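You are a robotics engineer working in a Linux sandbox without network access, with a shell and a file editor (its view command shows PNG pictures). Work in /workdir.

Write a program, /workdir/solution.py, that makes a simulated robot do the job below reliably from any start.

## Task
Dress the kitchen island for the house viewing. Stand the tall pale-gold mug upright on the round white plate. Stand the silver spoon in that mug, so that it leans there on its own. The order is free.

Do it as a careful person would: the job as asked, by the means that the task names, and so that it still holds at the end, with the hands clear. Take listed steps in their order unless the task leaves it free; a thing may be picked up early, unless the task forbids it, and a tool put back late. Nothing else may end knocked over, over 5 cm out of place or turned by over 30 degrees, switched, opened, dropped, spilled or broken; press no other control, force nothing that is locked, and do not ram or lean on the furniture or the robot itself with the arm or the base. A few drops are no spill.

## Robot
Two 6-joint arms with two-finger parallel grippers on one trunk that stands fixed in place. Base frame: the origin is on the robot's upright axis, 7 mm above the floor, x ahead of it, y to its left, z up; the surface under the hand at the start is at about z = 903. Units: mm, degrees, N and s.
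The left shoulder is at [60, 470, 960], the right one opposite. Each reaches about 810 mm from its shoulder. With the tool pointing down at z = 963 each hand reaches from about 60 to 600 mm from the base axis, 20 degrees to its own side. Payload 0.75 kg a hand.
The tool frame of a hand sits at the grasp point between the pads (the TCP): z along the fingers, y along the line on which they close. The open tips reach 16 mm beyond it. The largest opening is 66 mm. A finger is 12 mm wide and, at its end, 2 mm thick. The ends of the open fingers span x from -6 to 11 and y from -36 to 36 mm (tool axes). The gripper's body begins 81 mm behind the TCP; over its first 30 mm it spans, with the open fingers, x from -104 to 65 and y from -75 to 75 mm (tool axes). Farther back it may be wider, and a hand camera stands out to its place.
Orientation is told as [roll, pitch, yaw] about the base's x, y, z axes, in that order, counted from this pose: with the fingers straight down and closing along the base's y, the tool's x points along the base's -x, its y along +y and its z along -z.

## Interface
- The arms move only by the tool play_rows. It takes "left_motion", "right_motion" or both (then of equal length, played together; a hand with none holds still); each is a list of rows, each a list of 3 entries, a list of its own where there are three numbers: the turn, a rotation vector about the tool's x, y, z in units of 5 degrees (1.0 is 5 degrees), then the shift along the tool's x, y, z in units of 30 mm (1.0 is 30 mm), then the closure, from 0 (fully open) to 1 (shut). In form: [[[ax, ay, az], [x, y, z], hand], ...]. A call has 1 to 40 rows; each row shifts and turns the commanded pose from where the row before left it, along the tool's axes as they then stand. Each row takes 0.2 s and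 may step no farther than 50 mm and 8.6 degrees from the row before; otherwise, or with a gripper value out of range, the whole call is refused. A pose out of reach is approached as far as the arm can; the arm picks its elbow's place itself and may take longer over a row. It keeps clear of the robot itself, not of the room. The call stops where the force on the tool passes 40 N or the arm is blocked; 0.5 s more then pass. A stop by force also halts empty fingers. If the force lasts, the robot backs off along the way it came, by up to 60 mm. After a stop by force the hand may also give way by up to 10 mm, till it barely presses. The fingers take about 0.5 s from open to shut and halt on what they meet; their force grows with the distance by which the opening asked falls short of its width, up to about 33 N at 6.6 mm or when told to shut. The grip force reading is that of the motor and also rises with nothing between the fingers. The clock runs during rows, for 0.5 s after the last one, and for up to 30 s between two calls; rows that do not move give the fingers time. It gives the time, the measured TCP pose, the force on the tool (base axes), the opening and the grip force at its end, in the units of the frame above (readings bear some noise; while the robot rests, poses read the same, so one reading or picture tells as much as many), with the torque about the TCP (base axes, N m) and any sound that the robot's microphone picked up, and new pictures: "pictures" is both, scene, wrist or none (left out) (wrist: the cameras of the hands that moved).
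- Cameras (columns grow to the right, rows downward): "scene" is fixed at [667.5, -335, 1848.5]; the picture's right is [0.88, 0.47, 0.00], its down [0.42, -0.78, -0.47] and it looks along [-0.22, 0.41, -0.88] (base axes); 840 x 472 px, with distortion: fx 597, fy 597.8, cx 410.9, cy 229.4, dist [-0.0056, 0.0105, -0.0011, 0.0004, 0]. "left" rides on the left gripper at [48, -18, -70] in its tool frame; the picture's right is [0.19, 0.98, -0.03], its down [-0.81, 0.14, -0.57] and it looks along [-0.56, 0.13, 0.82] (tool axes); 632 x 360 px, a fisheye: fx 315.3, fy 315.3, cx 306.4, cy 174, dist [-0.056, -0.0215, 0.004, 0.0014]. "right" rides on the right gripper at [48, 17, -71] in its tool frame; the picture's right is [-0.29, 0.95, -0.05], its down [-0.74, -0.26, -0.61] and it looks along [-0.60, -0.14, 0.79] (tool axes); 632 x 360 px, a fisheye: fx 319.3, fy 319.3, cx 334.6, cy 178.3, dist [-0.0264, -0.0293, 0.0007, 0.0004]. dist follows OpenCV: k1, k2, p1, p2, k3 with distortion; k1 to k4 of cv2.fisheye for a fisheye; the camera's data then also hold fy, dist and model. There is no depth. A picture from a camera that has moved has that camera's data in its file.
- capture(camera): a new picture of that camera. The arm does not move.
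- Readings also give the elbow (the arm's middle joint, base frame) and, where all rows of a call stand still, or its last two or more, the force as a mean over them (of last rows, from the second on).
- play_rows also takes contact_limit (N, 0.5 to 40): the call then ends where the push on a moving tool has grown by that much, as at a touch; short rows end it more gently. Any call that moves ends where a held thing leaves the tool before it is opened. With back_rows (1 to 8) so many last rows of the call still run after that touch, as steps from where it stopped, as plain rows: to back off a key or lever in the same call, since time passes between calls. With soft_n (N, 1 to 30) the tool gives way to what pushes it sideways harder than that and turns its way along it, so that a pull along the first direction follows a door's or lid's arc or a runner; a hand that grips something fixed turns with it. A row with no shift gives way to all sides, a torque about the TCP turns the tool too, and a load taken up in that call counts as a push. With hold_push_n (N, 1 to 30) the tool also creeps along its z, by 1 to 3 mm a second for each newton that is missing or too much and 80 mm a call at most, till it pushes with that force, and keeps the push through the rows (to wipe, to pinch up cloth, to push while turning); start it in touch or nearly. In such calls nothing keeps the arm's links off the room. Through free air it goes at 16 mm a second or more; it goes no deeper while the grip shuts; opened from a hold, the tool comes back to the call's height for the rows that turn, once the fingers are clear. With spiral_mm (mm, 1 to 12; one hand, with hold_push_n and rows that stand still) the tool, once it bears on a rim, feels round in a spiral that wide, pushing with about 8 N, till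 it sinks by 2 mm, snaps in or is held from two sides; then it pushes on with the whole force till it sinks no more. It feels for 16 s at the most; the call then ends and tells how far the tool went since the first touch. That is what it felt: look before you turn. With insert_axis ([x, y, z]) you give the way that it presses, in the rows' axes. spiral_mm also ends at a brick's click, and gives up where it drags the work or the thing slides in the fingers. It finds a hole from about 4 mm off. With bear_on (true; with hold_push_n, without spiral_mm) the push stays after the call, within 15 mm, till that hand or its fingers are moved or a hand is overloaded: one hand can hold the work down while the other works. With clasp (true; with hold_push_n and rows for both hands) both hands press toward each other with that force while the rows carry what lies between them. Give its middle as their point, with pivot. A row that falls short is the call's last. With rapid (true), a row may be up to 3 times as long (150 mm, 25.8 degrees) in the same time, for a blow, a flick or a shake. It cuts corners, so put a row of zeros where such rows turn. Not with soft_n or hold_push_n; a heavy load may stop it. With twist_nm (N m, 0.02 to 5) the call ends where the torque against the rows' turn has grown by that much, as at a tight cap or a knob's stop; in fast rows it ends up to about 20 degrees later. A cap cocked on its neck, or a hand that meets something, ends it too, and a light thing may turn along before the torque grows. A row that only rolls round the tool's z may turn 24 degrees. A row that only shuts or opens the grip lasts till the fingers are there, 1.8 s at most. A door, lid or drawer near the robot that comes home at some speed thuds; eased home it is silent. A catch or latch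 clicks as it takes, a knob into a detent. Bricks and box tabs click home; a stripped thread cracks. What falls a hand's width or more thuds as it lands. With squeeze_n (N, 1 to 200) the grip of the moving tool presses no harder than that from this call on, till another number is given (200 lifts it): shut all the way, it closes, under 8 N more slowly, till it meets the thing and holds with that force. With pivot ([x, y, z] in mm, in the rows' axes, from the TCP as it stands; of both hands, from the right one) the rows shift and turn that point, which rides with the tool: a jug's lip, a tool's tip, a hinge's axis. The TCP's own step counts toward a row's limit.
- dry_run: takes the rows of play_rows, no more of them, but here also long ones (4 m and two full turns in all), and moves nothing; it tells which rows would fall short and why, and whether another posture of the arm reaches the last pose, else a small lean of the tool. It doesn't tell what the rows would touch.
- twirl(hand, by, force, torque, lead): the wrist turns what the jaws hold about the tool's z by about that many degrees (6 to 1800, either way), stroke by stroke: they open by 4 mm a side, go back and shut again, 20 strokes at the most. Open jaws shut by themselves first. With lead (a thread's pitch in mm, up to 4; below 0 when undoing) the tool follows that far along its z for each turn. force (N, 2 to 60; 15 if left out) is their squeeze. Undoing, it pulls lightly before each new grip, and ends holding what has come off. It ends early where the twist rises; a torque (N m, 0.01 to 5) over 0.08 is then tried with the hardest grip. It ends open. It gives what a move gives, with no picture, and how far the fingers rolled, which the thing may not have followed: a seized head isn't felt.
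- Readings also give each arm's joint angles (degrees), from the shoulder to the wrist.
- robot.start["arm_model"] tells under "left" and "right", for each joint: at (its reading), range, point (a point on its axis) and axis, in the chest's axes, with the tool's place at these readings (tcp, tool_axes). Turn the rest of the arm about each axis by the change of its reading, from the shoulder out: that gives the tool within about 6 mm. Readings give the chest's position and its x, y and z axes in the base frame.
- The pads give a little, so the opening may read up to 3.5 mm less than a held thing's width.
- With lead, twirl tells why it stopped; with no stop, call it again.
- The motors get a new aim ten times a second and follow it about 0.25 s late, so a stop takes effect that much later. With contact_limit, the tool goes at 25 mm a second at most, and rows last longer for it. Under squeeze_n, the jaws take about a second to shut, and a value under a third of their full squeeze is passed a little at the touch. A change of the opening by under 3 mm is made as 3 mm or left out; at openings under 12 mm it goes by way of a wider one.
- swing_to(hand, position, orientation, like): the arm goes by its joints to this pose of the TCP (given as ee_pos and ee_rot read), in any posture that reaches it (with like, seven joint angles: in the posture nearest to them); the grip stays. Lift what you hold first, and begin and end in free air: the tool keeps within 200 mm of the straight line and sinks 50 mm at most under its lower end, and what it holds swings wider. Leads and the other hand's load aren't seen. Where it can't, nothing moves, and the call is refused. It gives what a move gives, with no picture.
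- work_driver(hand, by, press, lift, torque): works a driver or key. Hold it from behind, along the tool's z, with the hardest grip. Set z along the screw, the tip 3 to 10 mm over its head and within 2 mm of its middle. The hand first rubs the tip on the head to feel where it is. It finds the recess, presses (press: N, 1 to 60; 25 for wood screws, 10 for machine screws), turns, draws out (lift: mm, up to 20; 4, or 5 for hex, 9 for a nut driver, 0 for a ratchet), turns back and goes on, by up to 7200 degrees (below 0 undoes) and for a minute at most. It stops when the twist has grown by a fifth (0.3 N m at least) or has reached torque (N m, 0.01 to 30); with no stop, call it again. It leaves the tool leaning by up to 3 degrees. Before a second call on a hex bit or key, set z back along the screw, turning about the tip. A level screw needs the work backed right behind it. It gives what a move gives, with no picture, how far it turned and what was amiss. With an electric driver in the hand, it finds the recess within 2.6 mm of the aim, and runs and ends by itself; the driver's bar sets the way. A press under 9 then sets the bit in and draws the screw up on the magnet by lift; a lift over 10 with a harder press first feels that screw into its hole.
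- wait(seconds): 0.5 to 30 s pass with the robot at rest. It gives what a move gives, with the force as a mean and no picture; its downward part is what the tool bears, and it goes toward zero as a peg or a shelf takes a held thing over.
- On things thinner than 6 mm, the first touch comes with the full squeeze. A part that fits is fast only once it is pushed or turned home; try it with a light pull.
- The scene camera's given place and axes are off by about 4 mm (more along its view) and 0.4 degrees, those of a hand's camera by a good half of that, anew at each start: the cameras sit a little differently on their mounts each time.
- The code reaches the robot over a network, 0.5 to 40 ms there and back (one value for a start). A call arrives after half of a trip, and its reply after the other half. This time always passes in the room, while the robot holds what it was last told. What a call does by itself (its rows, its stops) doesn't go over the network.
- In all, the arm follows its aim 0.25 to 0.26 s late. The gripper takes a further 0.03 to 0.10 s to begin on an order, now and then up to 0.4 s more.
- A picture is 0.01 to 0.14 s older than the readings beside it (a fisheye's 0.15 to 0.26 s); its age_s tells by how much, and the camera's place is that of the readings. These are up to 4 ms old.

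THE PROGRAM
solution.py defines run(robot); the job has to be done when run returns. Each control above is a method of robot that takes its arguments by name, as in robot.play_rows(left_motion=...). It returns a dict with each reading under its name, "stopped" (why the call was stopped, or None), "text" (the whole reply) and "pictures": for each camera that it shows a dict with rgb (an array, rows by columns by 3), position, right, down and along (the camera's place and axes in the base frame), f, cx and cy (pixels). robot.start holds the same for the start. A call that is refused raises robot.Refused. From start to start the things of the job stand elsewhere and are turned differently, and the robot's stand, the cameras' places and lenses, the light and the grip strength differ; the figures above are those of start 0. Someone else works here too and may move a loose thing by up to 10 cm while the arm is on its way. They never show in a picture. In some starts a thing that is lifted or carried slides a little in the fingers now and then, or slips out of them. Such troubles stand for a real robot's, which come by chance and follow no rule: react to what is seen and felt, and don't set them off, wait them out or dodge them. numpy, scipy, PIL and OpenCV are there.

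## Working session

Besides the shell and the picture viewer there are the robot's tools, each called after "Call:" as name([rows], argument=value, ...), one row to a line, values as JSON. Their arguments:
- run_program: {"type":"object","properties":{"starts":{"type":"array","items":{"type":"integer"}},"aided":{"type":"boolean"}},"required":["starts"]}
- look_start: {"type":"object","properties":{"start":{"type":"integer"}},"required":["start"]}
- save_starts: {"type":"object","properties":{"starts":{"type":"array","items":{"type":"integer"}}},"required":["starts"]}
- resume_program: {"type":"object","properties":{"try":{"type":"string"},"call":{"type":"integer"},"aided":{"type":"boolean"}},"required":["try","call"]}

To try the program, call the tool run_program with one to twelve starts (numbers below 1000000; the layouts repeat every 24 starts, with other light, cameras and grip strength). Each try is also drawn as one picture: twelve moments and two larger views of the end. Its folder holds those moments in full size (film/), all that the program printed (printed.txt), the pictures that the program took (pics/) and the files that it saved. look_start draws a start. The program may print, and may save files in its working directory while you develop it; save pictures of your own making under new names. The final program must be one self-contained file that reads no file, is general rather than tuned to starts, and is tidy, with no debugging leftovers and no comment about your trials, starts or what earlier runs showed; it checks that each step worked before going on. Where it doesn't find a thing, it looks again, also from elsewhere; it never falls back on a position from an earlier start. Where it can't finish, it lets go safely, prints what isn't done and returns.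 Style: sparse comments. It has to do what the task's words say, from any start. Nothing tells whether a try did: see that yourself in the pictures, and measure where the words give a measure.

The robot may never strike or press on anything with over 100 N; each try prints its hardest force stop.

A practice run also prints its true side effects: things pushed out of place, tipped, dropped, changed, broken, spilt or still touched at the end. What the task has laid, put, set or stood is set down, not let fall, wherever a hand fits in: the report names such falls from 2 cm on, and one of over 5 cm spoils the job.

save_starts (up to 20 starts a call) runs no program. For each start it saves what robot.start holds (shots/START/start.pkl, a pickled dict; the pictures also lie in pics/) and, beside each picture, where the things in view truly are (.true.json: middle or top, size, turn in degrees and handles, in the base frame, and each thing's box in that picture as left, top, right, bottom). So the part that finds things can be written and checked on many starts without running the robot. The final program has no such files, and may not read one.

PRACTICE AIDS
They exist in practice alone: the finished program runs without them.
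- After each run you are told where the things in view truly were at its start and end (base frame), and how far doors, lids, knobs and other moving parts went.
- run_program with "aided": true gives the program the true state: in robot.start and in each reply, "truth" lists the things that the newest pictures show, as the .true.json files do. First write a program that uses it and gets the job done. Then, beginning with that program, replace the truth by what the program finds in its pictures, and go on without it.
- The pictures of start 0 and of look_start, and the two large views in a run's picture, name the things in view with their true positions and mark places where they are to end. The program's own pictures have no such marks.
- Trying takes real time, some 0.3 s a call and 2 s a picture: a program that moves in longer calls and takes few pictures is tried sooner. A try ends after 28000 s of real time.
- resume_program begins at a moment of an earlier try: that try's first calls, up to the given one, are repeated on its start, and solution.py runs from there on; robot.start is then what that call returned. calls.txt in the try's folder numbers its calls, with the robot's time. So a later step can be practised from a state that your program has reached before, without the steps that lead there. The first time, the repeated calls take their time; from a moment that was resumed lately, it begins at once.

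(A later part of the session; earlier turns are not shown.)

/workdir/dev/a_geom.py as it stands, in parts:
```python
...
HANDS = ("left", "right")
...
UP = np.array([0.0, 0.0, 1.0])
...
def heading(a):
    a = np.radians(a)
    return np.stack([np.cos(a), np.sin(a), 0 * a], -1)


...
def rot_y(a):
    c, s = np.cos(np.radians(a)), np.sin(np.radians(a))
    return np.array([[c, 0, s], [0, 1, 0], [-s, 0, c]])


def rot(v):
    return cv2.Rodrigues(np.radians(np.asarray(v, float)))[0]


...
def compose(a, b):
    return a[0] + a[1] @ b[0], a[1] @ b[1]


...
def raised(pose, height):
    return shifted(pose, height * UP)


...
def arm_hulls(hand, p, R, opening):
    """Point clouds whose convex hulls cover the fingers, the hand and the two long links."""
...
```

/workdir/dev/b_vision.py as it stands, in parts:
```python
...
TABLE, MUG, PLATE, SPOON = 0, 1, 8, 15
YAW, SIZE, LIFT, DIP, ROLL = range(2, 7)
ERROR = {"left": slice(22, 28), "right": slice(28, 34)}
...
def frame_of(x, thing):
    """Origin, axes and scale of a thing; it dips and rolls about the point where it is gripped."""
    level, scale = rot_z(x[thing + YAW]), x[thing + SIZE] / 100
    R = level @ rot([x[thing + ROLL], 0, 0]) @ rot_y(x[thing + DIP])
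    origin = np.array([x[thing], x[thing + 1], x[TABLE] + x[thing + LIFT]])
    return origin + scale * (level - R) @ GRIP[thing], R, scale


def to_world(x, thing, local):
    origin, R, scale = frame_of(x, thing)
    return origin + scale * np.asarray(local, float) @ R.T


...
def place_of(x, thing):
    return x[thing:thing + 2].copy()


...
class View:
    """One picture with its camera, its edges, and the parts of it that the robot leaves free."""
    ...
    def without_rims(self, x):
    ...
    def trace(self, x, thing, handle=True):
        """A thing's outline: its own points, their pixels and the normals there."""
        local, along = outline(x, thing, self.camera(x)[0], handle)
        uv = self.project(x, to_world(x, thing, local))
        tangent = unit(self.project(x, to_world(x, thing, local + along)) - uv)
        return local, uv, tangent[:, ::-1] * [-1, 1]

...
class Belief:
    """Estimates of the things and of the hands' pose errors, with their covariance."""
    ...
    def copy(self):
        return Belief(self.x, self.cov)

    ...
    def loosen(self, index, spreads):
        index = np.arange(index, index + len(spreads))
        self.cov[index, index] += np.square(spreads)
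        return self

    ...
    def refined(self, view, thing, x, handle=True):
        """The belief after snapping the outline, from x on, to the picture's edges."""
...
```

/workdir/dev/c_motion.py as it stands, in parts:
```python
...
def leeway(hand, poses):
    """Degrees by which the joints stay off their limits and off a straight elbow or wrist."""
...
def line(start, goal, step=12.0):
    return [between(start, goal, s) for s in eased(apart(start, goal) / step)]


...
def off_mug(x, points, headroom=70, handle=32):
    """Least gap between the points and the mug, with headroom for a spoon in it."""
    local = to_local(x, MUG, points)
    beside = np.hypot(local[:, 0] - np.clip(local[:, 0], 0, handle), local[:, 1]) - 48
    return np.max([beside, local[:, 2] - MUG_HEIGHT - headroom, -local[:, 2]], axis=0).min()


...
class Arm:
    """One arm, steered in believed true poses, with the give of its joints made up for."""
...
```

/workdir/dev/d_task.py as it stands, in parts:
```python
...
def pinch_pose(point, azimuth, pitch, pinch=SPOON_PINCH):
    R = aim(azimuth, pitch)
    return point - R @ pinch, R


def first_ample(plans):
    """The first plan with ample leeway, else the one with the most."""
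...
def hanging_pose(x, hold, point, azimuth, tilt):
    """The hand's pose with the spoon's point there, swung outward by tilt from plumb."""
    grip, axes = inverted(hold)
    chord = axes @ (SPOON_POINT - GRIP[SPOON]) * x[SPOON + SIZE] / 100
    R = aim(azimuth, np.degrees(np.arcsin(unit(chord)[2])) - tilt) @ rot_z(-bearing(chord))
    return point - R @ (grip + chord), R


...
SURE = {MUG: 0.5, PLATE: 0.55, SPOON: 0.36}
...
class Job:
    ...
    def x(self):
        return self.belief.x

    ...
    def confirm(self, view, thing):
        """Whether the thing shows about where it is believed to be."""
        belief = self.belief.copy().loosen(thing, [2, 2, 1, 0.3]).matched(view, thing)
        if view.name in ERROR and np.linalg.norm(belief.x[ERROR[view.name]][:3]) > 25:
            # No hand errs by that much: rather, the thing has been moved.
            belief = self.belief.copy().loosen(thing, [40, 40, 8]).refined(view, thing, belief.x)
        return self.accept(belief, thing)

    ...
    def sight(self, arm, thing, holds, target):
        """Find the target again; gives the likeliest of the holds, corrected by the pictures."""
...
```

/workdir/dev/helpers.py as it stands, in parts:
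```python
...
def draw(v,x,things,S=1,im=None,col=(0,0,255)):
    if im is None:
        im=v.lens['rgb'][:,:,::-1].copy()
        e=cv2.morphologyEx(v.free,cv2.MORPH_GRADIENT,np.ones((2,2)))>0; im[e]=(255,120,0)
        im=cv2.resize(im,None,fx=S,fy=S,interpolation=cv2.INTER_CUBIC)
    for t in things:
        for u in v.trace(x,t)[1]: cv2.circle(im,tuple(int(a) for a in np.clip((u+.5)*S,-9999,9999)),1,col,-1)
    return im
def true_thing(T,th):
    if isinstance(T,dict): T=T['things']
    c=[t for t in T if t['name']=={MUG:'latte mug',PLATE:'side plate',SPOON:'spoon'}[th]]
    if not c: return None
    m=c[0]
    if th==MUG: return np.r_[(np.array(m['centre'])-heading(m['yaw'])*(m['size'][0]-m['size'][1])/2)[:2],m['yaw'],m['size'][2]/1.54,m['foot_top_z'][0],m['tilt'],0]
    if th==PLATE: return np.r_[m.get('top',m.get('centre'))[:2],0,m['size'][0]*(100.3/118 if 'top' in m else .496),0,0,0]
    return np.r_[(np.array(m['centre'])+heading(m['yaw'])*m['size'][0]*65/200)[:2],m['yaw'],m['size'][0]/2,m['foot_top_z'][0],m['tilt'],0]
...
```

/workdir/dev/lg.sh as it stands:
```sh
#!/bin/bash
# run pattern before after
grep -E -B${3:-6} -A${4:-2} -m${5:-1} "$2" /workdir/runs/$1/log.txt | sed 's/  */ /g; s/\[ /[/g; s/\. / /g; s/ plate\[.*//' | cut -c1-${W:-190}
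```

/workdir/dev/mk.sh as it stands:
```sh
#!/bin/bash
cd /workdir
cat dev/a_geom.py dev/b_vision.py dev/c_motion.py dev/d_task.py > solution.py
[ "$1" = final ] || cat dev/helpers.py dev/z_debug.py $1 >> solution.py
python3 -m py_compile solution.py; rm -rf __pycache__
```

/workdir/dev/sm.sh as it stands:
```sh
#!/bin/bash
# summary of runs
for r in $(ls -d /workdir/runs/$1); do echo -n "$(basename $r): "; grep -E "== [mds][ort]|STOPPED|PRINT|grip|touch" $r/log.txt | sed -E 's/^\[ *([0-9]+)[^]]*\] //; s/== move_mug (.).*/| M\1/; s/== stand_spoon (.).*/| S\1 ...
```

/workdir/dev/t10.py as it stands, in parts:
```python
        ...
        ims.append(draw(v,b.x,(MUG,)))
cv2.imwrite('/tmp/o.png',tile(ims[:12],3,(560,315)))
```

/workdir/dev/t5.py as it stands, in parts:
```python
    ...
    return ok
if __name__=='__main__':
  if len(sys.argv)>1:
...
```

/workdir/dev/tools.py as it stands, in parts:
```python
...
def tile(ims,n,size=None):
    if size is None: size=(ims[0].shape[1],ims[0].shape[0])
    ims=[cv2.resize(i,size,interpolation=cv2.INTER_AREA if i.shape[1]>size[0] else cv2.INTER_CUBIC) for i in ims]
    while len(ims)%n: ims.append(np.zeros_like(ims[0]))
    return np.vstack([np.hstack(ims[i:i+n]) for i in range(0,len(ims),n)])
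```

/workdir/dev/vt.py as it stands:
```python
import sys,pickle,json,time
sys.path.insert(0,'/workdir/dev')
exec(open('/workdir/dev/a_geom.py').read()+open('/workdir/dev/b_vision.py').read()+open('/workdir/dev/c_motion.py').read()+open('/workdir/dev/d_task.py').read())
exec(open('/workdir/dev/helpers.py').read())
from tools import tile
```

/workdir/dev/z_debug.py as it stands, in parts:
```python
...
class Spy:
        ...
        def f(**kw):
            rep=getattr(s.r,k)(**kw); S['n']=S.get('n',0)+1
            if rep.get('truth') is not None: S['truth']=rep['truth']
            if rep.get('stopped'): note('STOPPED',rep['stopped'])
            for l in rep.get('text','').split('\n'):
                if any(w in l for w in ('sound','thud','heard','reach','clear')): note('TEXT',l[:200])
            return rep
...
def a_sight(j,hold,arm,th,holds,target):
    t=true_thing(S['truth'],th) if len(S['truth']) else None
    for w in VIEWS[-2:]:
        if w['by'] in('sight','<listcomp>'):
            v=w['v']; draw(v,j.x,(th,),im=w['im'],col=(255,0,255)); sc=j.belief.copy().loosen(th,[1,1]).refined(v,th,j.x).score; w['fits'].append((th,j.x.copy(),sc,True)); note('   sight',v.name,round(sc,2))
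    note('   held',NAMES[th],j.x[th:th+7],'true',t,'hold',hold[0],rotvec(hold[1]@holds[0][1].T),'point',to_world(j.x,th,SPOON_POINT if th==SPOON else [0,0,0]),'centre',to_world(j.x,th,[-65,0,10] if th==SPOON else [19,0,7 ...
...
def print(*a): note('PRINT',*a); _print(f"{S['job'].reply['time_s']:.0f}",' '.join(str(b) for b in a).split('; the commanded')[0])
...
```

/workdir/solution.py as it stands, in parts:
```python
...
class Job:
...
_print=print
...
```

```bash
cd /workdir && grep -E "^\[ 4(48|60).*view" runs/043_start104/log.txt | cut -c1-50; cat > dev/crop.py <<'E'
from vt import *
r=sys.argv[1]; V=pickle.load(open(f'/workdir/runs/{r}/views.pkl','rb')); ims=[]
for i in eval(sys.argv[2]):
    w=V[i]; v=View(w['name'],w['pic'],w['arms'],w['x']); th,x=w['fits'][-1][:2]
    uv=v.trace(x,th)[1]; c=uv.mean(0); h=max(np.ptp(uv,axis=0).max()*.7,45); S=200/h
    im=draw(v,x,(th,),S=S); im=cv2.getRectSubPix(im,(400,400),tuple(float(a) for a in c*S)); cv2.putText(im,f"{i} {w['fits'][-1][2]:.2f}",(5,390),0,.7,(0,255,255),2); ims.append(im)
cv2.imwrite('/tmp/o.png',tile(ims,4))
E
python3 - <<'E'
import sys; sys.path.insert(0,'/workdir/dev')
from vt import *
for s in (100,102,105,98):
    V=pickle.load(open(f'/workdir/runs/043_start{s}/views.pkl','rb'))
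    w=[w for w in V if w['by']=='expect'][0]
    print(s,[int(off_mug(w['x'],np.vstack(arm_hulls(h,*a)),0)) for h,a in w['arms'].items()])
E
```

```text
[ 448.4 #152] view 35 scene sight mug[674 -56 986]
[ 448.4 #153] view 36 left sight mug[674 -56 986] 
[ 460.4 #158] view 37 scene sight mug[674 -56 986]
[ 460.4 #159] view 38 left sight mug[674 -56 986] 
100 [91, 227]
102 [91, 217]
105 [80, 278]
98 [98, 223]
```

```bash
cd /workdir && python3 dev/crop.py 043_start104 "[35,36,37,38]"
```

```text
(no output)
```

View /tmp/o.png

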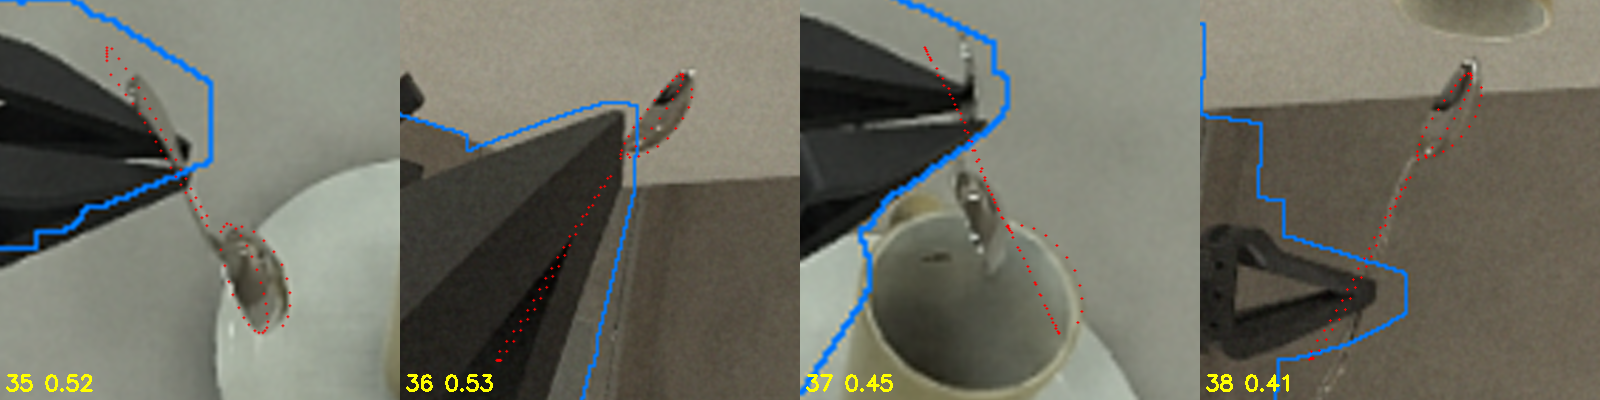

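```bash
cd /workdir && cat > dev/t17.py <<'E'
from vt import *
import glob,re
class FA:
    parked=False
    def __init__(s,j,h): s.job=j; s.hand=h
    pose=Arm.pose
class FJ(Job):
    def __init__(s): s.arms={h:FA(s,h) for h in HANDS}
    def view(s,c): w=s.q[c]; return View(w['name'],w['pic'],w['arms'],s.x)
def one(f):
    V=pickle.load(open(f,'rb')); out=[]; hold=None; j=FJ()
    for i,w in enumerate(V):
        if w['by'] not in('sight','<listcomp>'): hold=None; continue
        if w['name']!='scene' or w['fits'][-1][0]!=SPOON or not len(w['truth']): continue
        j.q={'scene':w}; two=V[i+1]['by']==w['by'] and V[i+1]['name']!='scene'
        if two: j.q[V[i+1]['name']]=V[i+1]
        j.belief=Belief(w['x'],w['cov'])
        for h in HANDS: a=j.arms[h]; a.reading=w['arms'][h][:2]; a.width=w['arms'][h][2]; a.parked=not two
        arm=min(j.arms.values(),key=lambda a:a.width); look=hold is not None
        if not look: hold=pinch_pose(0,180,112)
        twists = (90, -90) if arm.width < 4 and not look else (0,)
        holds = [compose((0, rot([twist, 0, 0]) @ rot_y(-droop)), hold) for droop in (0, 18, 36) for twist in twists]
        try: hold=j.sight(arm,SPOON,holds,MUG)
        except Setback: continue
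        T=w['truth']; T=T['things'] if isinstance(T,dict) else T; t=[t for t in T if t['name']=='spoon']; m=true_thing(T,MUG)
        if not t or m is None: continue
        t=t[0]; e=to_world(j.x,SPOON,[-65,0,10])-t['centre']-np.r_[j.x[1:3]-m[:2],j.x[0]+j.x[MUG+LIFT]-m[4]]
        out.append((f[5:-10],i,*e,np.degrees(np.arccos(frame_of(j.x,SPOON)[1][2,2]))-t['tilt']))
    return out
def report(tag):
    from multiprocessing import Pool
    R=sum(Pool(2).map(one,sorted(sum([glob.glob(f'runs/{r}/views.pkl') for r in sys.argv[1:]],[])),1),[])
    E=np.array([r[2:] for r in R]); M=np.c_[np.hypot(E[:,0],E[:,1]),abs(E[:,2:])]
    print(tag,len(R),'mean',E.mean(0),'p50',np.percentile(M,50,0),'p90',np.percentile(M,90,0),'max',M.max(0))
    print([(R[k][0],R[k][1],np.int_(E[k]).tolist()) for k in np.argsort(-M[:,0]-M[:,2])[:4]])
if __name__=='__main__': report('')
E
export OMP_NUM_THREADS=1; python3 dev/t17.py '04[23]*' '035*'; python3 - <<'E'
import sys,re; sys.path.insert(0,'dev'); from ed import sub
sub('b',("""int(min(width, 12)))
""","""int(min(width, 12)))
        view.field = self.field * view.free[..., None]
"""))
sub('d',("""        results = []
        for hold in holds:""","""        views, results = [view.without_rims(self.x) if thing == SPOON else view for view in views], []
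        for hold in holds:"""))
E
python3 dev/t17.py '04[23]*' '035*'
```

```text
 39 mean [ 0.7  0.4 -1.5  2.2] p50 [4.2 1.4 1.8] p90 [13.7  5.9 10.6] max [17.1 11.4 12.8]
[('043_start104', 73, [15, -7, -11, 11]), ('043_start104', 82, [10, -9, -6, 11]), ('043_start104', 46, [9, -7, -5, 12]), ('043_start104', 37, [11, -8, -8, 10])]
 39 mean [-0.4  1.  -1.   0.8] p50 [2.9 1.7 1.8] p90 [6.3 4.9 4.2] max [16.3  6.4 11.3]
[('035_start21', 49, [-7, 14, -5, 0]), ('043_start104', 96, [-2, 3, 0, -11]), ('043_start104', 100, [-1, 6, -1, 3]), ('043_start104', 102, [0, 5, -3, 3])]
```

```bash
cd /workdir && W=220 dev/lg.sh 043_start96 "TEXT" 3 6 | sed 's/ mug\[.*//'; grep -B1 -A3 "== move_mug" runs/043_start96/log.txt | tail -5 | sed 's/  */ /g; s/\[ /[/g; s/\. / /g; s/ mug\[.*//'
```

```text
[337.8 #104] fit spoon 0.42 OK [384.9 109.4 -110 99.1 125.3 79.2 0 ] tab 908.6 err [-40 -27.9 -19 -0.4] hand [-9.9 2.7 -3.4 -0.4 2 1 ]
[337.8 #104] state lies False in True off 286.6
[337.8 #104] == move_mug left [684.2 94.7 86.9 100.3 6.5]
[337.8 #105] TEXT left hand out of reach, approached as far as the arm can: row 11 (row 11: the arm can't take that pose from this posture; short by 10.0 mm and 2.0 degrees)
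[344.6 #105] PRINT Setback: a pose is out of the left hand's reach
[344.6 #105] == survey
[354.3 #107] follow left 42 [270 690 1150.] miss [-3.8 0.2 -0.8] [-0.9 -1.4 0.3] F [-4.8 -8.1 -9.9] w 66.0 q [50 -15 89 -5 96 24]
[354.3 #108] view 26 scene survey
[354.3 #108] fit plate 0.98 OK [683.2 95.2 0 93.4 0 0 0 ] tab 908.6 err [-20.8 1.2 0 -0.9] hand 
[354.3 #108] fit mug 0.64 OK [409.5 177.8 87.1 100 0 0 0 ] tab 908.7 err [-16.5 1.7 0.1 -2.6] hand 
[394.7 #114] follow right 37 [270 -690 1150.] miss [4.7 -0.3 2.7] [-0.4 -1.7 0.3] F [10.3 -8.4 7.6] w 65.8 q [-49 -14 88 5 95 -23]
[394.7 #114] == move_mug left [682.8 96 88 100 6.5]
[406.4 #116] follow left 52 [264.6 231.5 1008.5] miss [-1.1 -3.9 2.4] [-0.4 -0.6 -0 ] F [1.7 4.1 2.4] w 66.0 q [-85 -11 139 76 72 -124]
[413.6 #117] follow right 32 [468.2 -37.8 1094.5] miss [0.1 -4.1 -2.9] [-1.5 0 -0.3] F [-12.6 -14.4 -5.9] w 65.8 q [47 22 61 -5 57 6]
[413.6 #118] view 29 left expect
```

```bash
cd /workdir && grep -h "TEXT" runs/0[1-4]*/log.txt | sed 's/.*TEXT//; s/ hand out of reach, approached as far as the arm can//' | cut -c1-170 | sort | uniq | shuf -n 8 --random-source=solution.py; grep -E "view|fit mug" runs/043_start96/log.txt | sed -n '3,8p' | sed 's/  */ /g; s/\[ /[/g; s/\. / /g; s/ spoon\[.*//'; cat > dev/x10.py <<'E'
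def _run(robot):
    j=Job(robot); S['job']=j
    def go(rows):
        r=robot.play_rows(left_motion=[[[0,0,0],[-d,0,0],0] for d in rows]); j.reply=r
        _print(r['time_s'],r['left_ee_pos'],r['stopped'],[l[:330] for l in r['text'].split('\n') if 'reach' in l or 'command' in l])
    go([1]*3+[-1]*3); go([1]*14+[-1]*14); go([1]*14); go([-1]*7); go([-1]*3)
E
dev/mk.sh dev/x10.py
```

```text
 right: row 4 (row 4: joint 5 at its end (1 is at the shoulder); short by 7.0 mm and 4.0 degrees)
 right: row 10 (row 10: joint 4, 6 at its end (1 is at the shoulder); short by 9.0 mm and 3.0 degrees)
 heard: thud
 right: row 4 (row 4: joint 5 at its end (1 is at the shoulder); short by 14.0 mm and 6.0 degrees)
 right: row 15 (row 15: joint 5 at its end (1 is at the shoulder); short by 12.0 mm and 0.0 degrees)
 right: row 10 (row 10: joint 4, 6 at its end (1 is at the shoulder); short by 5.0 mm and 2.0 degrees)
 right: row 10 (row 10: joint 6 at its end (1 is at the shoulder); short by 10.0 mm and 3.0 degrees)
 right: row 11 (row 11: joint 4, 6 at its end (1 is at the shoulder); short by 5.0 mm and 2.0 degrees)
[18.5 #8] view 1 left look_into_mug mug[504 277 981] y91 t0 z903
[18.5 #8] fit mug 0.83 OK [485.1 261.4 88.7 101.5 0 0 0 ] tab 915.5 err [-19.3 3.4 -2.3 -1.1] hand [-16.3 5.9 5.9 -0.8 1.6 0.3]
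[40.4 #11] view 2 left expect mug[504 277 981] y91 t0 z903
[40.4 #11] fit mug 0.85 OK [486.1 259.8 89.4 101.3 0 0 0 ] tab 913.3 err [-18.3 1.8 -1.6 -1.3] hand [-6.7 10.8 6.7 -1 -0.5 2.3]
[44.1 #14] view 3 left expect mug[455 264 983] y86 t6 z897
[44.1 #14] fit mug 0.3 NO [486.3 260.2 89.4 101.3 0 0 0 ] tab 913.6 err [32.6 15.2 3.4 -1.3] hand [-7.5 10.1 5.3 -0.9 -0.8 2.4]
```

Call:
run_program(starts=[3], aided=true)

```text
start 3: the program ran to its end; ended at 8 s after 7 calls; force stops 0; side effects: none; picture: runs/044_start3/film.png
truly, at the start (base frame, mm): latte mug middle [469.0, 123.0, 987.0], turned 89.0 degrees; side plate top [543.0, -58.0, 916.0], turned 179.0 degrees; spoon middle [464.0, -265.0, 919.0], turned 89.0 degrees; gold mug top [469.0, 105.0, 917.0], turned 89.0 degrees; side plate middle [543.0, -58.0, 920.0], turned 179.0 degrees
truly, at the end (base frame, mm): latte mug middle [469.0, 123.0, 987.0], turned 89.0 degrees; side plate top [543.0, -58.0, 916.0], turned 179.0 degrees; spoon middle [464.0, -265.0, 919.0], turned 89.0 degrees; gold mug top [469.0, 105.0, 917.0], turned 89.0 degrees; side plate middle [543.0, -58.0, 920.0], turned 179.0 degrees
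2.0 [341.5, 711.5, 1095.8] None []
3.8 [493.4, 710.3, 1099.4] None ['left hand out of reach, approached as far as the arm can: row 6 (row 6: joint 5 at its end (1 is at the shoulder); short by 23.0 mm and 0.0 degrees)']
4.5 [493.8, 709.9, 1099.1] None ['left hand out of reach, approached as far as the arm can: row 1 (row 1: joint 5 at its end (1 is at the shoulder); short by 29.0 mm and 0.0 degrees)']
6.6 [290.1, 710.4, 1097.3] None []
7.7 [199.2, 709.2, 1102.5] None []
t 7.7 calls 7 views 0
```

```bash
cd /workdir && python3 - <<'E'
import sys,re; sys.path.insert(0,'dev'); from ed import sub
sub('d',("""        if view.name in ERROR and np.linalg.norm(belief.x[ERROR[view.name]][:3]) > 25:
            # No hand errs by that much: rather, the thing has been moved.
            belief = self.belief.copy().loosen(thing, [40, 40, 8]).refined(view, thing, belief.x)
""","""        error = np.linalg.norm(belief.x[ERROR[view.name]][:3]) if view.name in ERROR else 0
        if error > self.error_limit and belief.score > SURE[thing]:
            # Likelier a moved thing than a hand so far off, unless it keeps coming up.
            self.error_limit += 5
            return False
"""),
("""        before = place_of(self.x, thing)
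        if not self.confirm(self.view(arm.hand), thing) or np.linalg.norm(place_of(self.x, thing) - before) > 30:
            raise""","""        if not self.confirm(self.view(arm.hand), thing):
            raise"""),
("self.spoon_lies, self.spoon_in, self.ground = True, False, None","self.spoon_lies, self.spoon_in, self.ground, self.error_limit = True, False, None, 28"),
("""def dipping_route(x, hold, azimuth, tilt, shares=(1, 0.66, 0.33, 0)):""","""def dipping_route(x, hold, azimuth, tilt, shares=(1, 0.7, 0.4, 0.1)):"""),
("""    return [hanging_pose(x, hold, floor + s * (rim + 25 * UP - floor), azimuth, 1 + s * tilt) for s in shares]
""","""    return [hanging_pose(x, hold, floor + s * (rim + 25 * UP - floor), azimuth, 1 + tilt - (1 - s) * min(tilt, 19))
            for s in shares]
"""),
("""    for lean in (-12, -8, -4, 1):
        p, R = hanging_pose(x, hold, floor + 0.8 * lean * heading(azimuth), azimuth, lean)
        if leeway(hand, [(p, R)]) > 0:
            break
""","""    poses = (hanging_pose(x, hold, floor + 0.8 * min(lean, 0) * heading(azimuth), azimuth, lean)
             for lean in (-12, -8, -4, 1, 6, 11))
    p, R = first_ample((leeway(hand, [raised(pose, 15)]) + 5, pose) for pose in poses)[1]
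"""),
("for tilt in (10, 19, 28):","for tilt in (10, 19, 24, 29):"),
("""                margin, azimuth, tilt = first_ample(spoon_stances(arm.hand, self.x, hold, side))
""","""                margin, azimuth, tilt = first_ample(spoon_stances(arm.hand, self.x, hold, side, arm.pose))
"""),
("def spoon_stances(hand, x, hold, side=1):","def spoon_stances(hand, x, hold, side=1, start=None):"),
("""            yield leeway(hand, dipping_route(x, hold, azimuth, tilt)) + 2, azimuth, tilt
""","""            route = dipping_route(x, hold, azimuth, tilt)
            approach = line(start, route[0], 20)[3:] if start else []
            yield leeway(hand, approach + route) + 3, azimuth, tilt
"""))
sub('c',("""            self.order = self.reading
            reason""","""            self.order, self.astray = self.reading, not reply["stopped"]
            reason"""),
("        self.learnt = self.unladen = np.zeros((2, 6))\n","        self.learnt = self.unladen = np.zeros((2, 6))\n        self.astray = False\n"),
("if not self.parked or self.job.reply","if self.astray or not self.parked or self.job.reply"),
("            self.order = self.home\n","            self.order, self.astray = self.home, False\n"))
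E
dev/mk.sh; OMP_NUM_THREADS=1 python3 dev/t5.py | sed 's/  */ /g; s/\[ /[/g' | grep -o -E "^[0-9]+|.:spoon.*e\[[0-9]+, [0-9]+\]( l| [0-9])" | sed 's/ l:mug.*//' | tr '\n' ' '
```

```text
0 r:spoon[16 0 112][10 15 29]e[65, 54] 1 r:spoon[18 0 112][5 15 29]e[70, 42] 2 r:spoon[18 0 112][12 14 10]e[71, 59] 0 3 r:spoon[29 0 112][8 -15 10]e[95, 77] 0 4 r:spoon[9 0 118][9 -15 29]e[49, 54] 5 r:spoon[21 0 112][12 -15 19]e[77, 57] 3 6 r:spoon[16 0 112][8 14 29]e[66, 49] 7 r:spoon[19 0 112][8 -15 29]e[73, 51] 8 r:spoon[26 0 112][12 -15 19]e[87, 58] 3 9 r:spoon[23 0 112][11 -15 19]e[81, 56] 3 10 r:spoon[22 0 112][11 -15 19]e[78, 55] 2 11 r:spoon[23 0 112][10 -15 10]e[82, 53] 1 12 r:spoon[23 0 112][8 -15 10]e[81, 55] 0 13 l:spoon[10 0 96][11 -30 10]e[54, 78] 0 14 r:spoon[25 0 112][13 -15 19]e[85, 59] 0 15 r:spoon[15 0 112][9 -15 19]e[64, 55] 0 16 r:spoon[23 0 112][11 -15 19]e[80, 56] 0 17 r:spoon[19 0 112][11 -15 19]e[72, 57] 2 18 r:spoon[27 0 112][11 -15 10]e[89, 73] 0 19 r:spoon[26 0 112][12 -15 10]e[88, 59] 0 20 r:spoon[24 0 112][12 -15 19]e[84, 60] 1 21 r:spoon[26 0 112][10 -15 10]e[88, 64] 0 22 r:spoon[10 0 118][10 15 19]e[51, 54] 0 23 r:spoon[8 0 118][8 -15 10]e[46, 53] 0 
```

Call:
run_program(starts=[104,106,107,108,109,110,111,112], aided=true)

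```text
start 104: the program ran to its end; ended at 475 s after 151 calls; force stops 0; side effects: none; picture: runs/045_start104/film.png
truly, at the start (base frame, mm): latte mug middle [486.0, 94.0, 980.0], turned 91.0 degrees; side plate top [681.0, -72.0, 916.0], turned -92.0 degrees; spoon middle [495.0, -292.0, 918.0], turned 91.0 degrees
truly, at the end (base frame, mm): latte mug middle [669.0, -61.0, 986.0], turned 114.0 degrees; side plate top [681.0, -72.0, 916.0], turned -92.0 degrees; spoon middle [694.0, -74.0, 1009.0], turned 169.0 degrees; gold mug top [676.0, -75.0, 923.0], turned 114.0 degrees
truly, parts that move: middle island unit drawer slides from 0 (shut) to 475 (open) mm: 0 at the start, 0 to 0 on the way, 0 at the end
51 Setback: the mug is not where it was
475 Done.
t 475.3 calls 151 views 37

start 106: the program ran to its end; ended at 508 s after 158 calls; force stops 0; side effects: none; picture: runs/045_start106/film.png
truly, at the start (base frame, mm): latte mug middle [557.0, 149.0, 983.0], turned 85.0 degrees; side plate top [691.0, -79.0, 919.0], turned -109.0 degrees; spoon middle [524.0, -236.0, 921.0], turned 85.0 degrees; gold mug top [556.0, 133.0, 920.0], turned 85.0 degrees; middle island unit drawer middle [548.0, -42.0, 791.0], slid to 0.0 (shut 0.0, open 475.0)
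truly, at the end (base frame, mm): latte mug middle [677.0, -70.0, 989.0], turned 111.0 degrees; side plate top [691.0, -79.0, 919.0], turned -109.0 degrees; spoon middle [699.0, -75.0, 1011.0], turned -144.0 degrees; gold mug top [683.0, -85.0, 926.0], turned 111.0 degrees
truly, parts that move: middle island unit drawer slides from 0 (shut) to 475 (open) mm: 0 at the start, 0 to 0 on the way, 0 at the end; far island unit drawer slides from 0 (shut) to 475 (open) mm: 0 at the start, 0 to 0 on the way, 0 at the end
44 Setback: the mug is not where it was
100 Setback: the mug is not where it was
508 Done.
t 508.4 calls 158 views 41

start 107: the program ran to its end; ended at 1764 s after 518 calls; force stops 43, the hardest at 46 N; side effects: none; picture: runs/045_start107/film.png
truly, at the start (base frame, mm): latte mug middle [555.0, 162.0, 978.0], turned 84.0 degrees; side plate top [687.0, -128.0, 912.0], turned -88.0 degrees; spoon middle [513.0, -222.0, 914.0], turned 84.0 degrees; middle island unit drawer middle [542.0, -29.0, 783.0], slid to 0.0 (shut 0.0, open 475.0)
truly, at the end (base frame, mm): latte mug middle [671.0, -121.0, 985.0], turned 115.0 degrees; side plate top [687.0, -128.0, 912.0], turned -88.0 degrees; spoon middle [698.0, -142.0, 1009.0], turned 151.0 degrees; gold mug top [678.0, -136.0, 919.0], turned 115.0 degrees
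truly, parts that move: middle island unit drawer slides from 0 (shut) to 475 (open) mm: 0 at the start, 0 to 0 on the way, 0 at the end; far island unit drawer slides from 0 (shut) to 475 (open) mm: 0 at the start, 0 to 0 on the way, 0 at the end
47 Setback: the mug is not where it was
231 Setback: stopped in row 16 (right hand): the held thing left the tool
346 Setback: stopped in row 10 (right hand): the force on the tool passed its limit at 40 N (the readings are from after the stop)
496 Setback: stopped in row 24 (right hand): the held thing left the tool
608 Setback: stopped in row 4 (right hand): the held thing left the tool
751 Setback: the right hand does not get to its place
820 Setback: stopped in row 4 (right hand): the held thing left the tool
1004 Setback: the mug does not get to its place
1195 Setback: the mug does not get to its place
1385 Setback: a pose is out of the left hand's reach
1764 Done.
t 1763.9 calls 518 views 116

start 108: the program ran to its end; ended at 256 s after 91 calls; force stops 0; side effects: none; picture: runs/045_start108/film.png
truly, at the start (base frame, mm): latte mug middle [515.0, 172.0, 981.0], turned 88.0 degrees; side plate top [598.0, -5.0, 917.0], turned -2.0 degrees; spoon middle [503.0, -213.0, 919.0], turned 88.0 degrees; gold mug top [514.0, 157.0, 918.0], turned 88.0 degrees; side plate middle [598.0, -5.0, 921.0], turned -2.0 degrees
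truly, at the end (base frame, mm): latte mug middle [593.0, 11.0, 987.0], turned 86.0 degrees; side plate top [598.0, -5.0, 917.0], turned -2.0 degrees; spoon middle [608.0, 2.0, 1009.0], turned 177.0 degrees; gold mug top [592.0, -5.0, 924.0], turned 86.0 degrees
256 Done.
t 256.2 calls 91 views 24

start 109: the program ran to its end; ended at 429 s after 150 calls; force stops 1, the hardest at 40 N; side effects: none; picture: runs/045_start109/film.png
truly, at the start (base frame, mm): latte mug middle [482.0, 663.0, 990.0], turned 95.0 degrees; side plate top [690.0, 448.0, 919.0], turned -34.0 degrees; spoon middle [518.0, 277.0, 921.0], turned 95.0 degrees; side plate middle [690.0, 448.0, 923.0], turned -34.0 degrees
truly, at the end (base frame, mm): latte mug middle [683.0, 458.0, 996.0], turned 133.0 degrees; side plate top [690.0, 448.0, 919.0], turned -34.0 degrees; spoon middle [712.0, 443.0, 1019.0], turned 174.0 degrees; gold mug top [695.0, 445.0, 926.0], turned 133.0 degrees
truly, parts that move: far island unit drawer slides from 0 (shut) to 475 (open) mm: 0 at the start, 0 to 0 on the way, 0 at the end
77 Setback: the plate is not to be seen
110 Setback: the mug is not where it was
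429 Done.
t 429.1 calls 150 views 35

start 110: the program ran to its end; ended at 444 s after 150 calls; force stops 4, the hardest at 40 N; side effects: none; picture: runs/045_start110/film.png
truly, at the start (base frame, mm): latte mug middle [494.0, 173.0, 985.0], turned 89.0 degrees; side plate top [643.0, -38.0, 915.0], turned 180.0 degrees; spoon middle [488.0, -214.0, 918.0], turned 89.0 degrees; gold mug top [493.0, 156.0, 917.0], turned 89.0 degrees; side plate middle [643.0, -38.0, 919.0], turned 180.0 degrees
truly, at the end (base frame, mm): latte mug middle [630.0, -25.0, 991.0], turned 110.0 degrees; side plate top [643.0, -38.0, 915.0], turned 180.0 degrees; spoon middle [653.0, -32.0, 1015.0], turned -171.0 degrees; gold mug top [635.0, -42.0, 922.0], turned 110.0 degrees
truly, parts that move: middle island unit drawer slides from 0 (shut) to 475 (open) mm: 0 at the start, 0 to 0 on the way, 0 at the end; near island unit drawer slides from 0 (shut) to 475 (open) mm: 0 at the start, 0 to 0 on the way, 0 at the end; far island unit drawer slides from 0 (shut) to 475 (open) mm: 0 at the start, 0 to 0 on the way, 0 at the end
444 Done.
t 444.4 calls 150 views 38

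start 111: the program ran to its end; ended at 301 s after 98 calls; force stops 0; side effects: none; picture: runs/045_start111/film.png
truly, at the start (base frame, mm): latte mug middle [580.0, 179.0, 991.0], turned 86.0 degrees; side plate top [618.0, 3.0, 925.0], turned 176.0 degrees; spoon middle [552.0, -207.0, 927.0], turned 86.0 degrees; side plate middle [618.0, 3.0, 929.0], turned 176.0 degrees; middle island unit drawer middle [574.0, -13.0, 796.0], slid to 0.0 (shut 0.0, open 475.0)
truly, at the end (base frame, mm): latte mug middle [620.0, 22.0, 997.0], turned 95.0 degrees; side plate top [618.0, 3.0, 925.0], turned 176.0 degrees; spoon middle [629.0, 19.0, 1019.0], turned -127.0 degrees; gold mug top [621.0, 6.0, 932.0], turned 95.0 degrees
truly, parts that move: middle island unit drawer slides from 0 (shut) to 475 (open) mm: 0 at the start, 0 to 0 on the way, 0 at the end; near island unit drawer slides from 0 (shut) to 475 (open) mm: 0 at the start, 0 to 0 on the way, 0 at the end
301 Done.
t 301.1 calls 98 views 24

start 112: the program ran to its end; ended at 611 s after 223 calls; force stops 26, the hardest at 40 N; side effects: none; picture: runs/045_start112/film.png
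truly, at the start (base frame, mm): latte mug middle [551.0, 182.0, 996.0], turned 84.0 degrees; side plate top [618.0, -4.0, 925.0], turned -8.0 degrees; spoon middle [508.0, -203.0, 928.0], turned 84.0 degrees; side plate middle [618.0, -4.0, 929.0], turned -8.0 degrees; middle island unit drawer middle [537.0, -11.0, 796.0], slid to 0.0 (shut 0.0, open 475.0)
truly, at the end (base frame, mm): latte mug middle [608.0, 1.0, 1002.0], turned 152.0 degrees; side plate top [621.0, -5.0, 925.0], turned -12.0 degrees; spoon middle [614.0, -24.0, 1027.0], turned 31.0 degrees
truly, parts that move: middle island unit drawer slides from 0 (shut) to 475 (open) mm: 0 at the start, 0 to 0 on the way, 0 at the end; far island unit drawer slides from 0 (shut) to 475 (open) mm: 0 at the start, 0 to 0 on the way, 0 at the end
127 Setback: stopped in row 9 (left hand): the force on the tool passed its limit at 40 N (the readings are from after the stop)
230 Setback: stopped in row 6 (right hand): the arm was blocked
611 Done.
t 611.0 calls 223 views 55
```

```bash
cd /workdir; sed -i 's/| tr .\\n. . .; echo; done/| uniq -c | sed -E "s\/^ *1 \/\/; s\/^ *([0-9]+) \/\\1x\/; s\/Setback: \/\/; s\/is not where it was\/moved\/; s\/stopped in row [0-9]+ .(.)[a-z]* hand.: the\/\\1\/" | tr "\\n" " "; echo; done/' dev/sm.sh; dev/sm.sh '045*'; cat > dev/ev.sh <<'E'
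#!/bin/bash
# run from to [pattern]
awk -v a=$2 -v b=$3 '{t=substr($0,2,6)+0} t>=a&&t<=b' /workdir/runs/$1/log.txt | grep -E "${4:-follow|STOP|grip|held|==|PRINT|touch}" | sed -E 's/STOPPED.*row ([0-9]*) \([a-z ]*\): the (.{12}).*/STOP \2/; s/ +/ /g; s/\[ /[/g; s/\. / /g; s/([0-9])\.[0-9]([] ])/\1\2/g; s/ \]/]/g; s/ point.*//; s/ plate\[.*//; s/follow (.)[a-z]* [0-9]+/\1/' | sed -E "${X:-s/ spoon\[.*//}" | uniq -c -f2 | sed -E 's/^ *1 //; s/^ *([0-9]+) /\1x/'
E
chmod +x dev/ev.sh; dev/ev.sh 045_start112 50 232
```

```text
045_start104: | Ml t1 <the mug moved> | Ml t0 w9.2 h1 t0 | Mr t0 w9.0 h-4 t0 | Sr h2 w8.8 t0 <Done.> 
045_start106: | Ml t0 <the mug moved> | Ml t0 <the mug moved> | Ml t0 w9.0 h1 t0 | Mr t0 w9.0 h-1 t0 | Sr h11 w9.0 t0 <Done.> 
045_start107: | Ml t0 <the mug moved> | Ml t0 w9.4 h-2 t0 | Mr t0 w9.4 STOP r held thing left the tool t85 <r held > | Mr t85 w5.4 12xSTOP40 t85 <r force> | Mr t85 w5.0 4xSTOP40 STOP r held thing left the tool t85 STOP40 STOP44 STOP46 <r held > | Mr t85 w5.4 STOP r held thing left the tool; t85 <r held t> | Mr t85 w5.4 STOP40 t85 <the right hand does not get to its place> | Mr t85 w5.8 STOP r held thing left the tool; t85 <r held t> | Mr t85 w5.8 11xSTOP40 STOP42 STOP40 STOP r held thing left the tool t85 <the mug does not get to its place> | Mr t85 w5.4 10xSTOP40 STOP r held thing left the tool t85 <the mug does not get to its place> | Mr t85 w5.4 h4 t0 | Ml <a pose is out of the left hand's reach> | Ml t0 w9.4 h-0 t0 | Mr t0 w9.4 h-10 t0 | Sr h6 w8.6 t4 <Done.> 
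045_start108: | Ml t0 w9.2 h-1 t0 | Sr h5 w8.0 t0 <Done.> 
045_start109: | Ml t0 w10.0 t0 <the plate is not to be seen> | Ml t85 <the mug moved> | D1l h6 w10.0 t85 | Ml t85 w7.0 h1 t0 | Sl STOP40 h-1 w1.9 t0 <Done.> 
045_start110: | Ml t0 w9.7 h0 t0 | Mr t0 w9.7 4xSTOP40 h-2 t0 | Sr h-0 w9.7 t0 <Done.> 
045_start111: | Ml t0 w9.4 h-0 t0 | Sr h5 w8.5 t0 <Done.> 
045_start112: | Ml t0 w10.3 18xSTOP40 t9 <l force o> | Mr t6 w10.3 STOP r arm was blocked; the comm 6xSTOP40 t10 <r arm wa> | Mr t79 w5.3 h0 t0 | Mr t0 w10.3 2xSTOP40 h0 t0 | Sr h-0 w9.3 t0 <Done.> 
[51 #17] l [534 247 1012] miss [0 0 0] [0 -0 0] F [-12 6 -0] w 31 q [-34 6 114 98 26 -114] mug[551 182 996] y84 t0 z918
[53 #19] l [556 244 1012] miss [-0 0 -0] [-0 -0 0] F [-12 7 -0] w 31 q [-33 9 110 98 25 -113] mug[551 182 996] y84 t0 z918
[55 #20] grip left 0 10 24 mug[551 183 996] y83 t0 z918
[57 #21] l [556 244 1051] miss [1 -1 -13] [1 1 -0] F [3 -0 -13] w 10 q [-33 7 106 81 24 -94] mug[553 184 1018] y84 t5 z934
[59 #22] l [556 244 1051] miss [0 -0 2] [0 -0 -0] F [11 -6 -8] w 10 q [-33 5 106 83 24 -95] mug[553 185 1035] y85 t5 z952
[61 #23] l [579 187 1051] miss [-0 2 -2] [-0 0 0] F [-13 11 -5] w 10 q [-37 14 94 75 29 -90] mug[575 132 1031] y85 t4 z950
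[63 #24] l [602 131 1051] miss [-0 1 -2] [0 0 0] F [-15 14 -6] w 10 q [-41 25 78 68 35 -82] mug[597 74 1031] y86 t4 z949
[69 #25] l [624 74 1051] miss [-0 -0 -0] [0 0 -0] F [-19 20 -7] w 10 q [-44 37 56 59 42 -71] mug[620 17 1033] y86 t4 z951
[69 #27] held mug [624 -0 85 102 42 -4 -0] true [618 -2 86 100 951 4 0] hold [-1 5 2] [0 4 -1]
3x[69 #28] STOP force on the
[78 #32] held mug [623 -4 84 101 21 -0 1] true [616 -6 85 100 938 2 0] hold [-0 5 3] [-0 0 0]
15x[78 #33] STOP force on the
[120 #48] grip left 31 30 0 mug[621 26 1008] y82 t9 z921
[126 #49] l [513 87 1044] miss [1 -0 11] [-2 -0 -0] F [13 -15 -2] w 31 q [-53 19 86 72 43 -94] mug[580 42 1006] y127 t6 z922
[126 #49] PRINT Setback: stopped in row 9 (left hand): the force on the tool passed its limit at 40 N (the readings are from after the stop); the commanded pose is now the measured one
[126 #49] == survey
[134 #50] l [270 690 1150.] miss [-1 4 -18] [-3 -1 -0] F [9 9 4] w 65 q [52 -13 91 -7 95 26]
[142 #51] r [270 -690 1150.] miss [-2 -7 2] [0 -0 -0] F [9 -9 8] w 65 q [-50 -13 87 4 96 -24]
[155 #54] l [450 115 1121] miss [-8 2 18] [-0 -1 0] F [-7 8 -4] w 65 q [-43 12 64 3 71 -5]
[166 #56] l [270 690 1150.] miss [-3 4 -8] [-2 -1 -0] F [9 10 7] w 65 q [52 -13 89 -7 96 26]
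[166 #56] == move_mug right [552 132 174 101 0]
[178 #58] r [452 -27 1028] miss [-19 6 -3] [-0 1 2] F [2 1 6] w 65 q [53 15 105 -145 16 157]
[185 #59] l [342 221 1134] miss [-6 -1 19] [-1 -2 0] F [7 -6 5] w 65 q [-45 -16 95 6 68 -11]
[187 #61] r [488 15 1028] miss [-4 -0 -2] [0 0 0] F [-12 -14 -0] w 65 q [52 24 91 -144 14 153]
[189 #63] r [509 53 1029] miss [-0 -1 -1] [-0 -0 0] F [-12 -14 3] w 65 q [53 32 77 -122 13 130]
[191 #65] grip right 31 31 0 mug[580 42 1006] y127 t6 z922
[193 #66] r [526 67 1028] miss [-0 -0 -0] [-0 0 0] F [-13 -12 4] w 31 q [53 37 69 -107 11 115] mug[580 42 1006] y127 t6 z922
[197 #68] r [544 81 1028] miss [0 -1 -1] [0 -0 -0] F [-11 -13 6] w 31 q [52 42 60 -90 11 97] mug[580 42 1006] y127 t6 z922
[198 #69] grip right 0 10 25 mug[581 41 1007] y127 t7 z922
[202 #70] r [544 81 1064] miss [-0 3 -18] [-0 1 0] F [12 18 -23] w 9 q [52 42 55 -58 12 65] mug[577 47 1021] y127 t12 z932
[202 #71] STOP arm was bloc
6x[204 #72] STOP force on the
[221 #78] r [544 80 1026] miss [0 3 4] [-1 -2 0] F [0 0 4] w 9 q [52 42 59 -91 11 96] mug[577 44 1009] y124 t11 z921
[223 #79] grip right 31 30 0 mug[578 45 1008] y124 t10 z921
[230 #80] r [458 13 1032] miss [-0 1 19] [0 -1 0] F [12 16 -3] w 30 q [56 20 94 -134 21 140] mug[548 -130 958] y-123 t79 z888
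[230 #80] PRINT Setback: stopped in row 6 (right hand): the arm was blocked; the commanded pose is now the measured one
[230 #80] == survey
```

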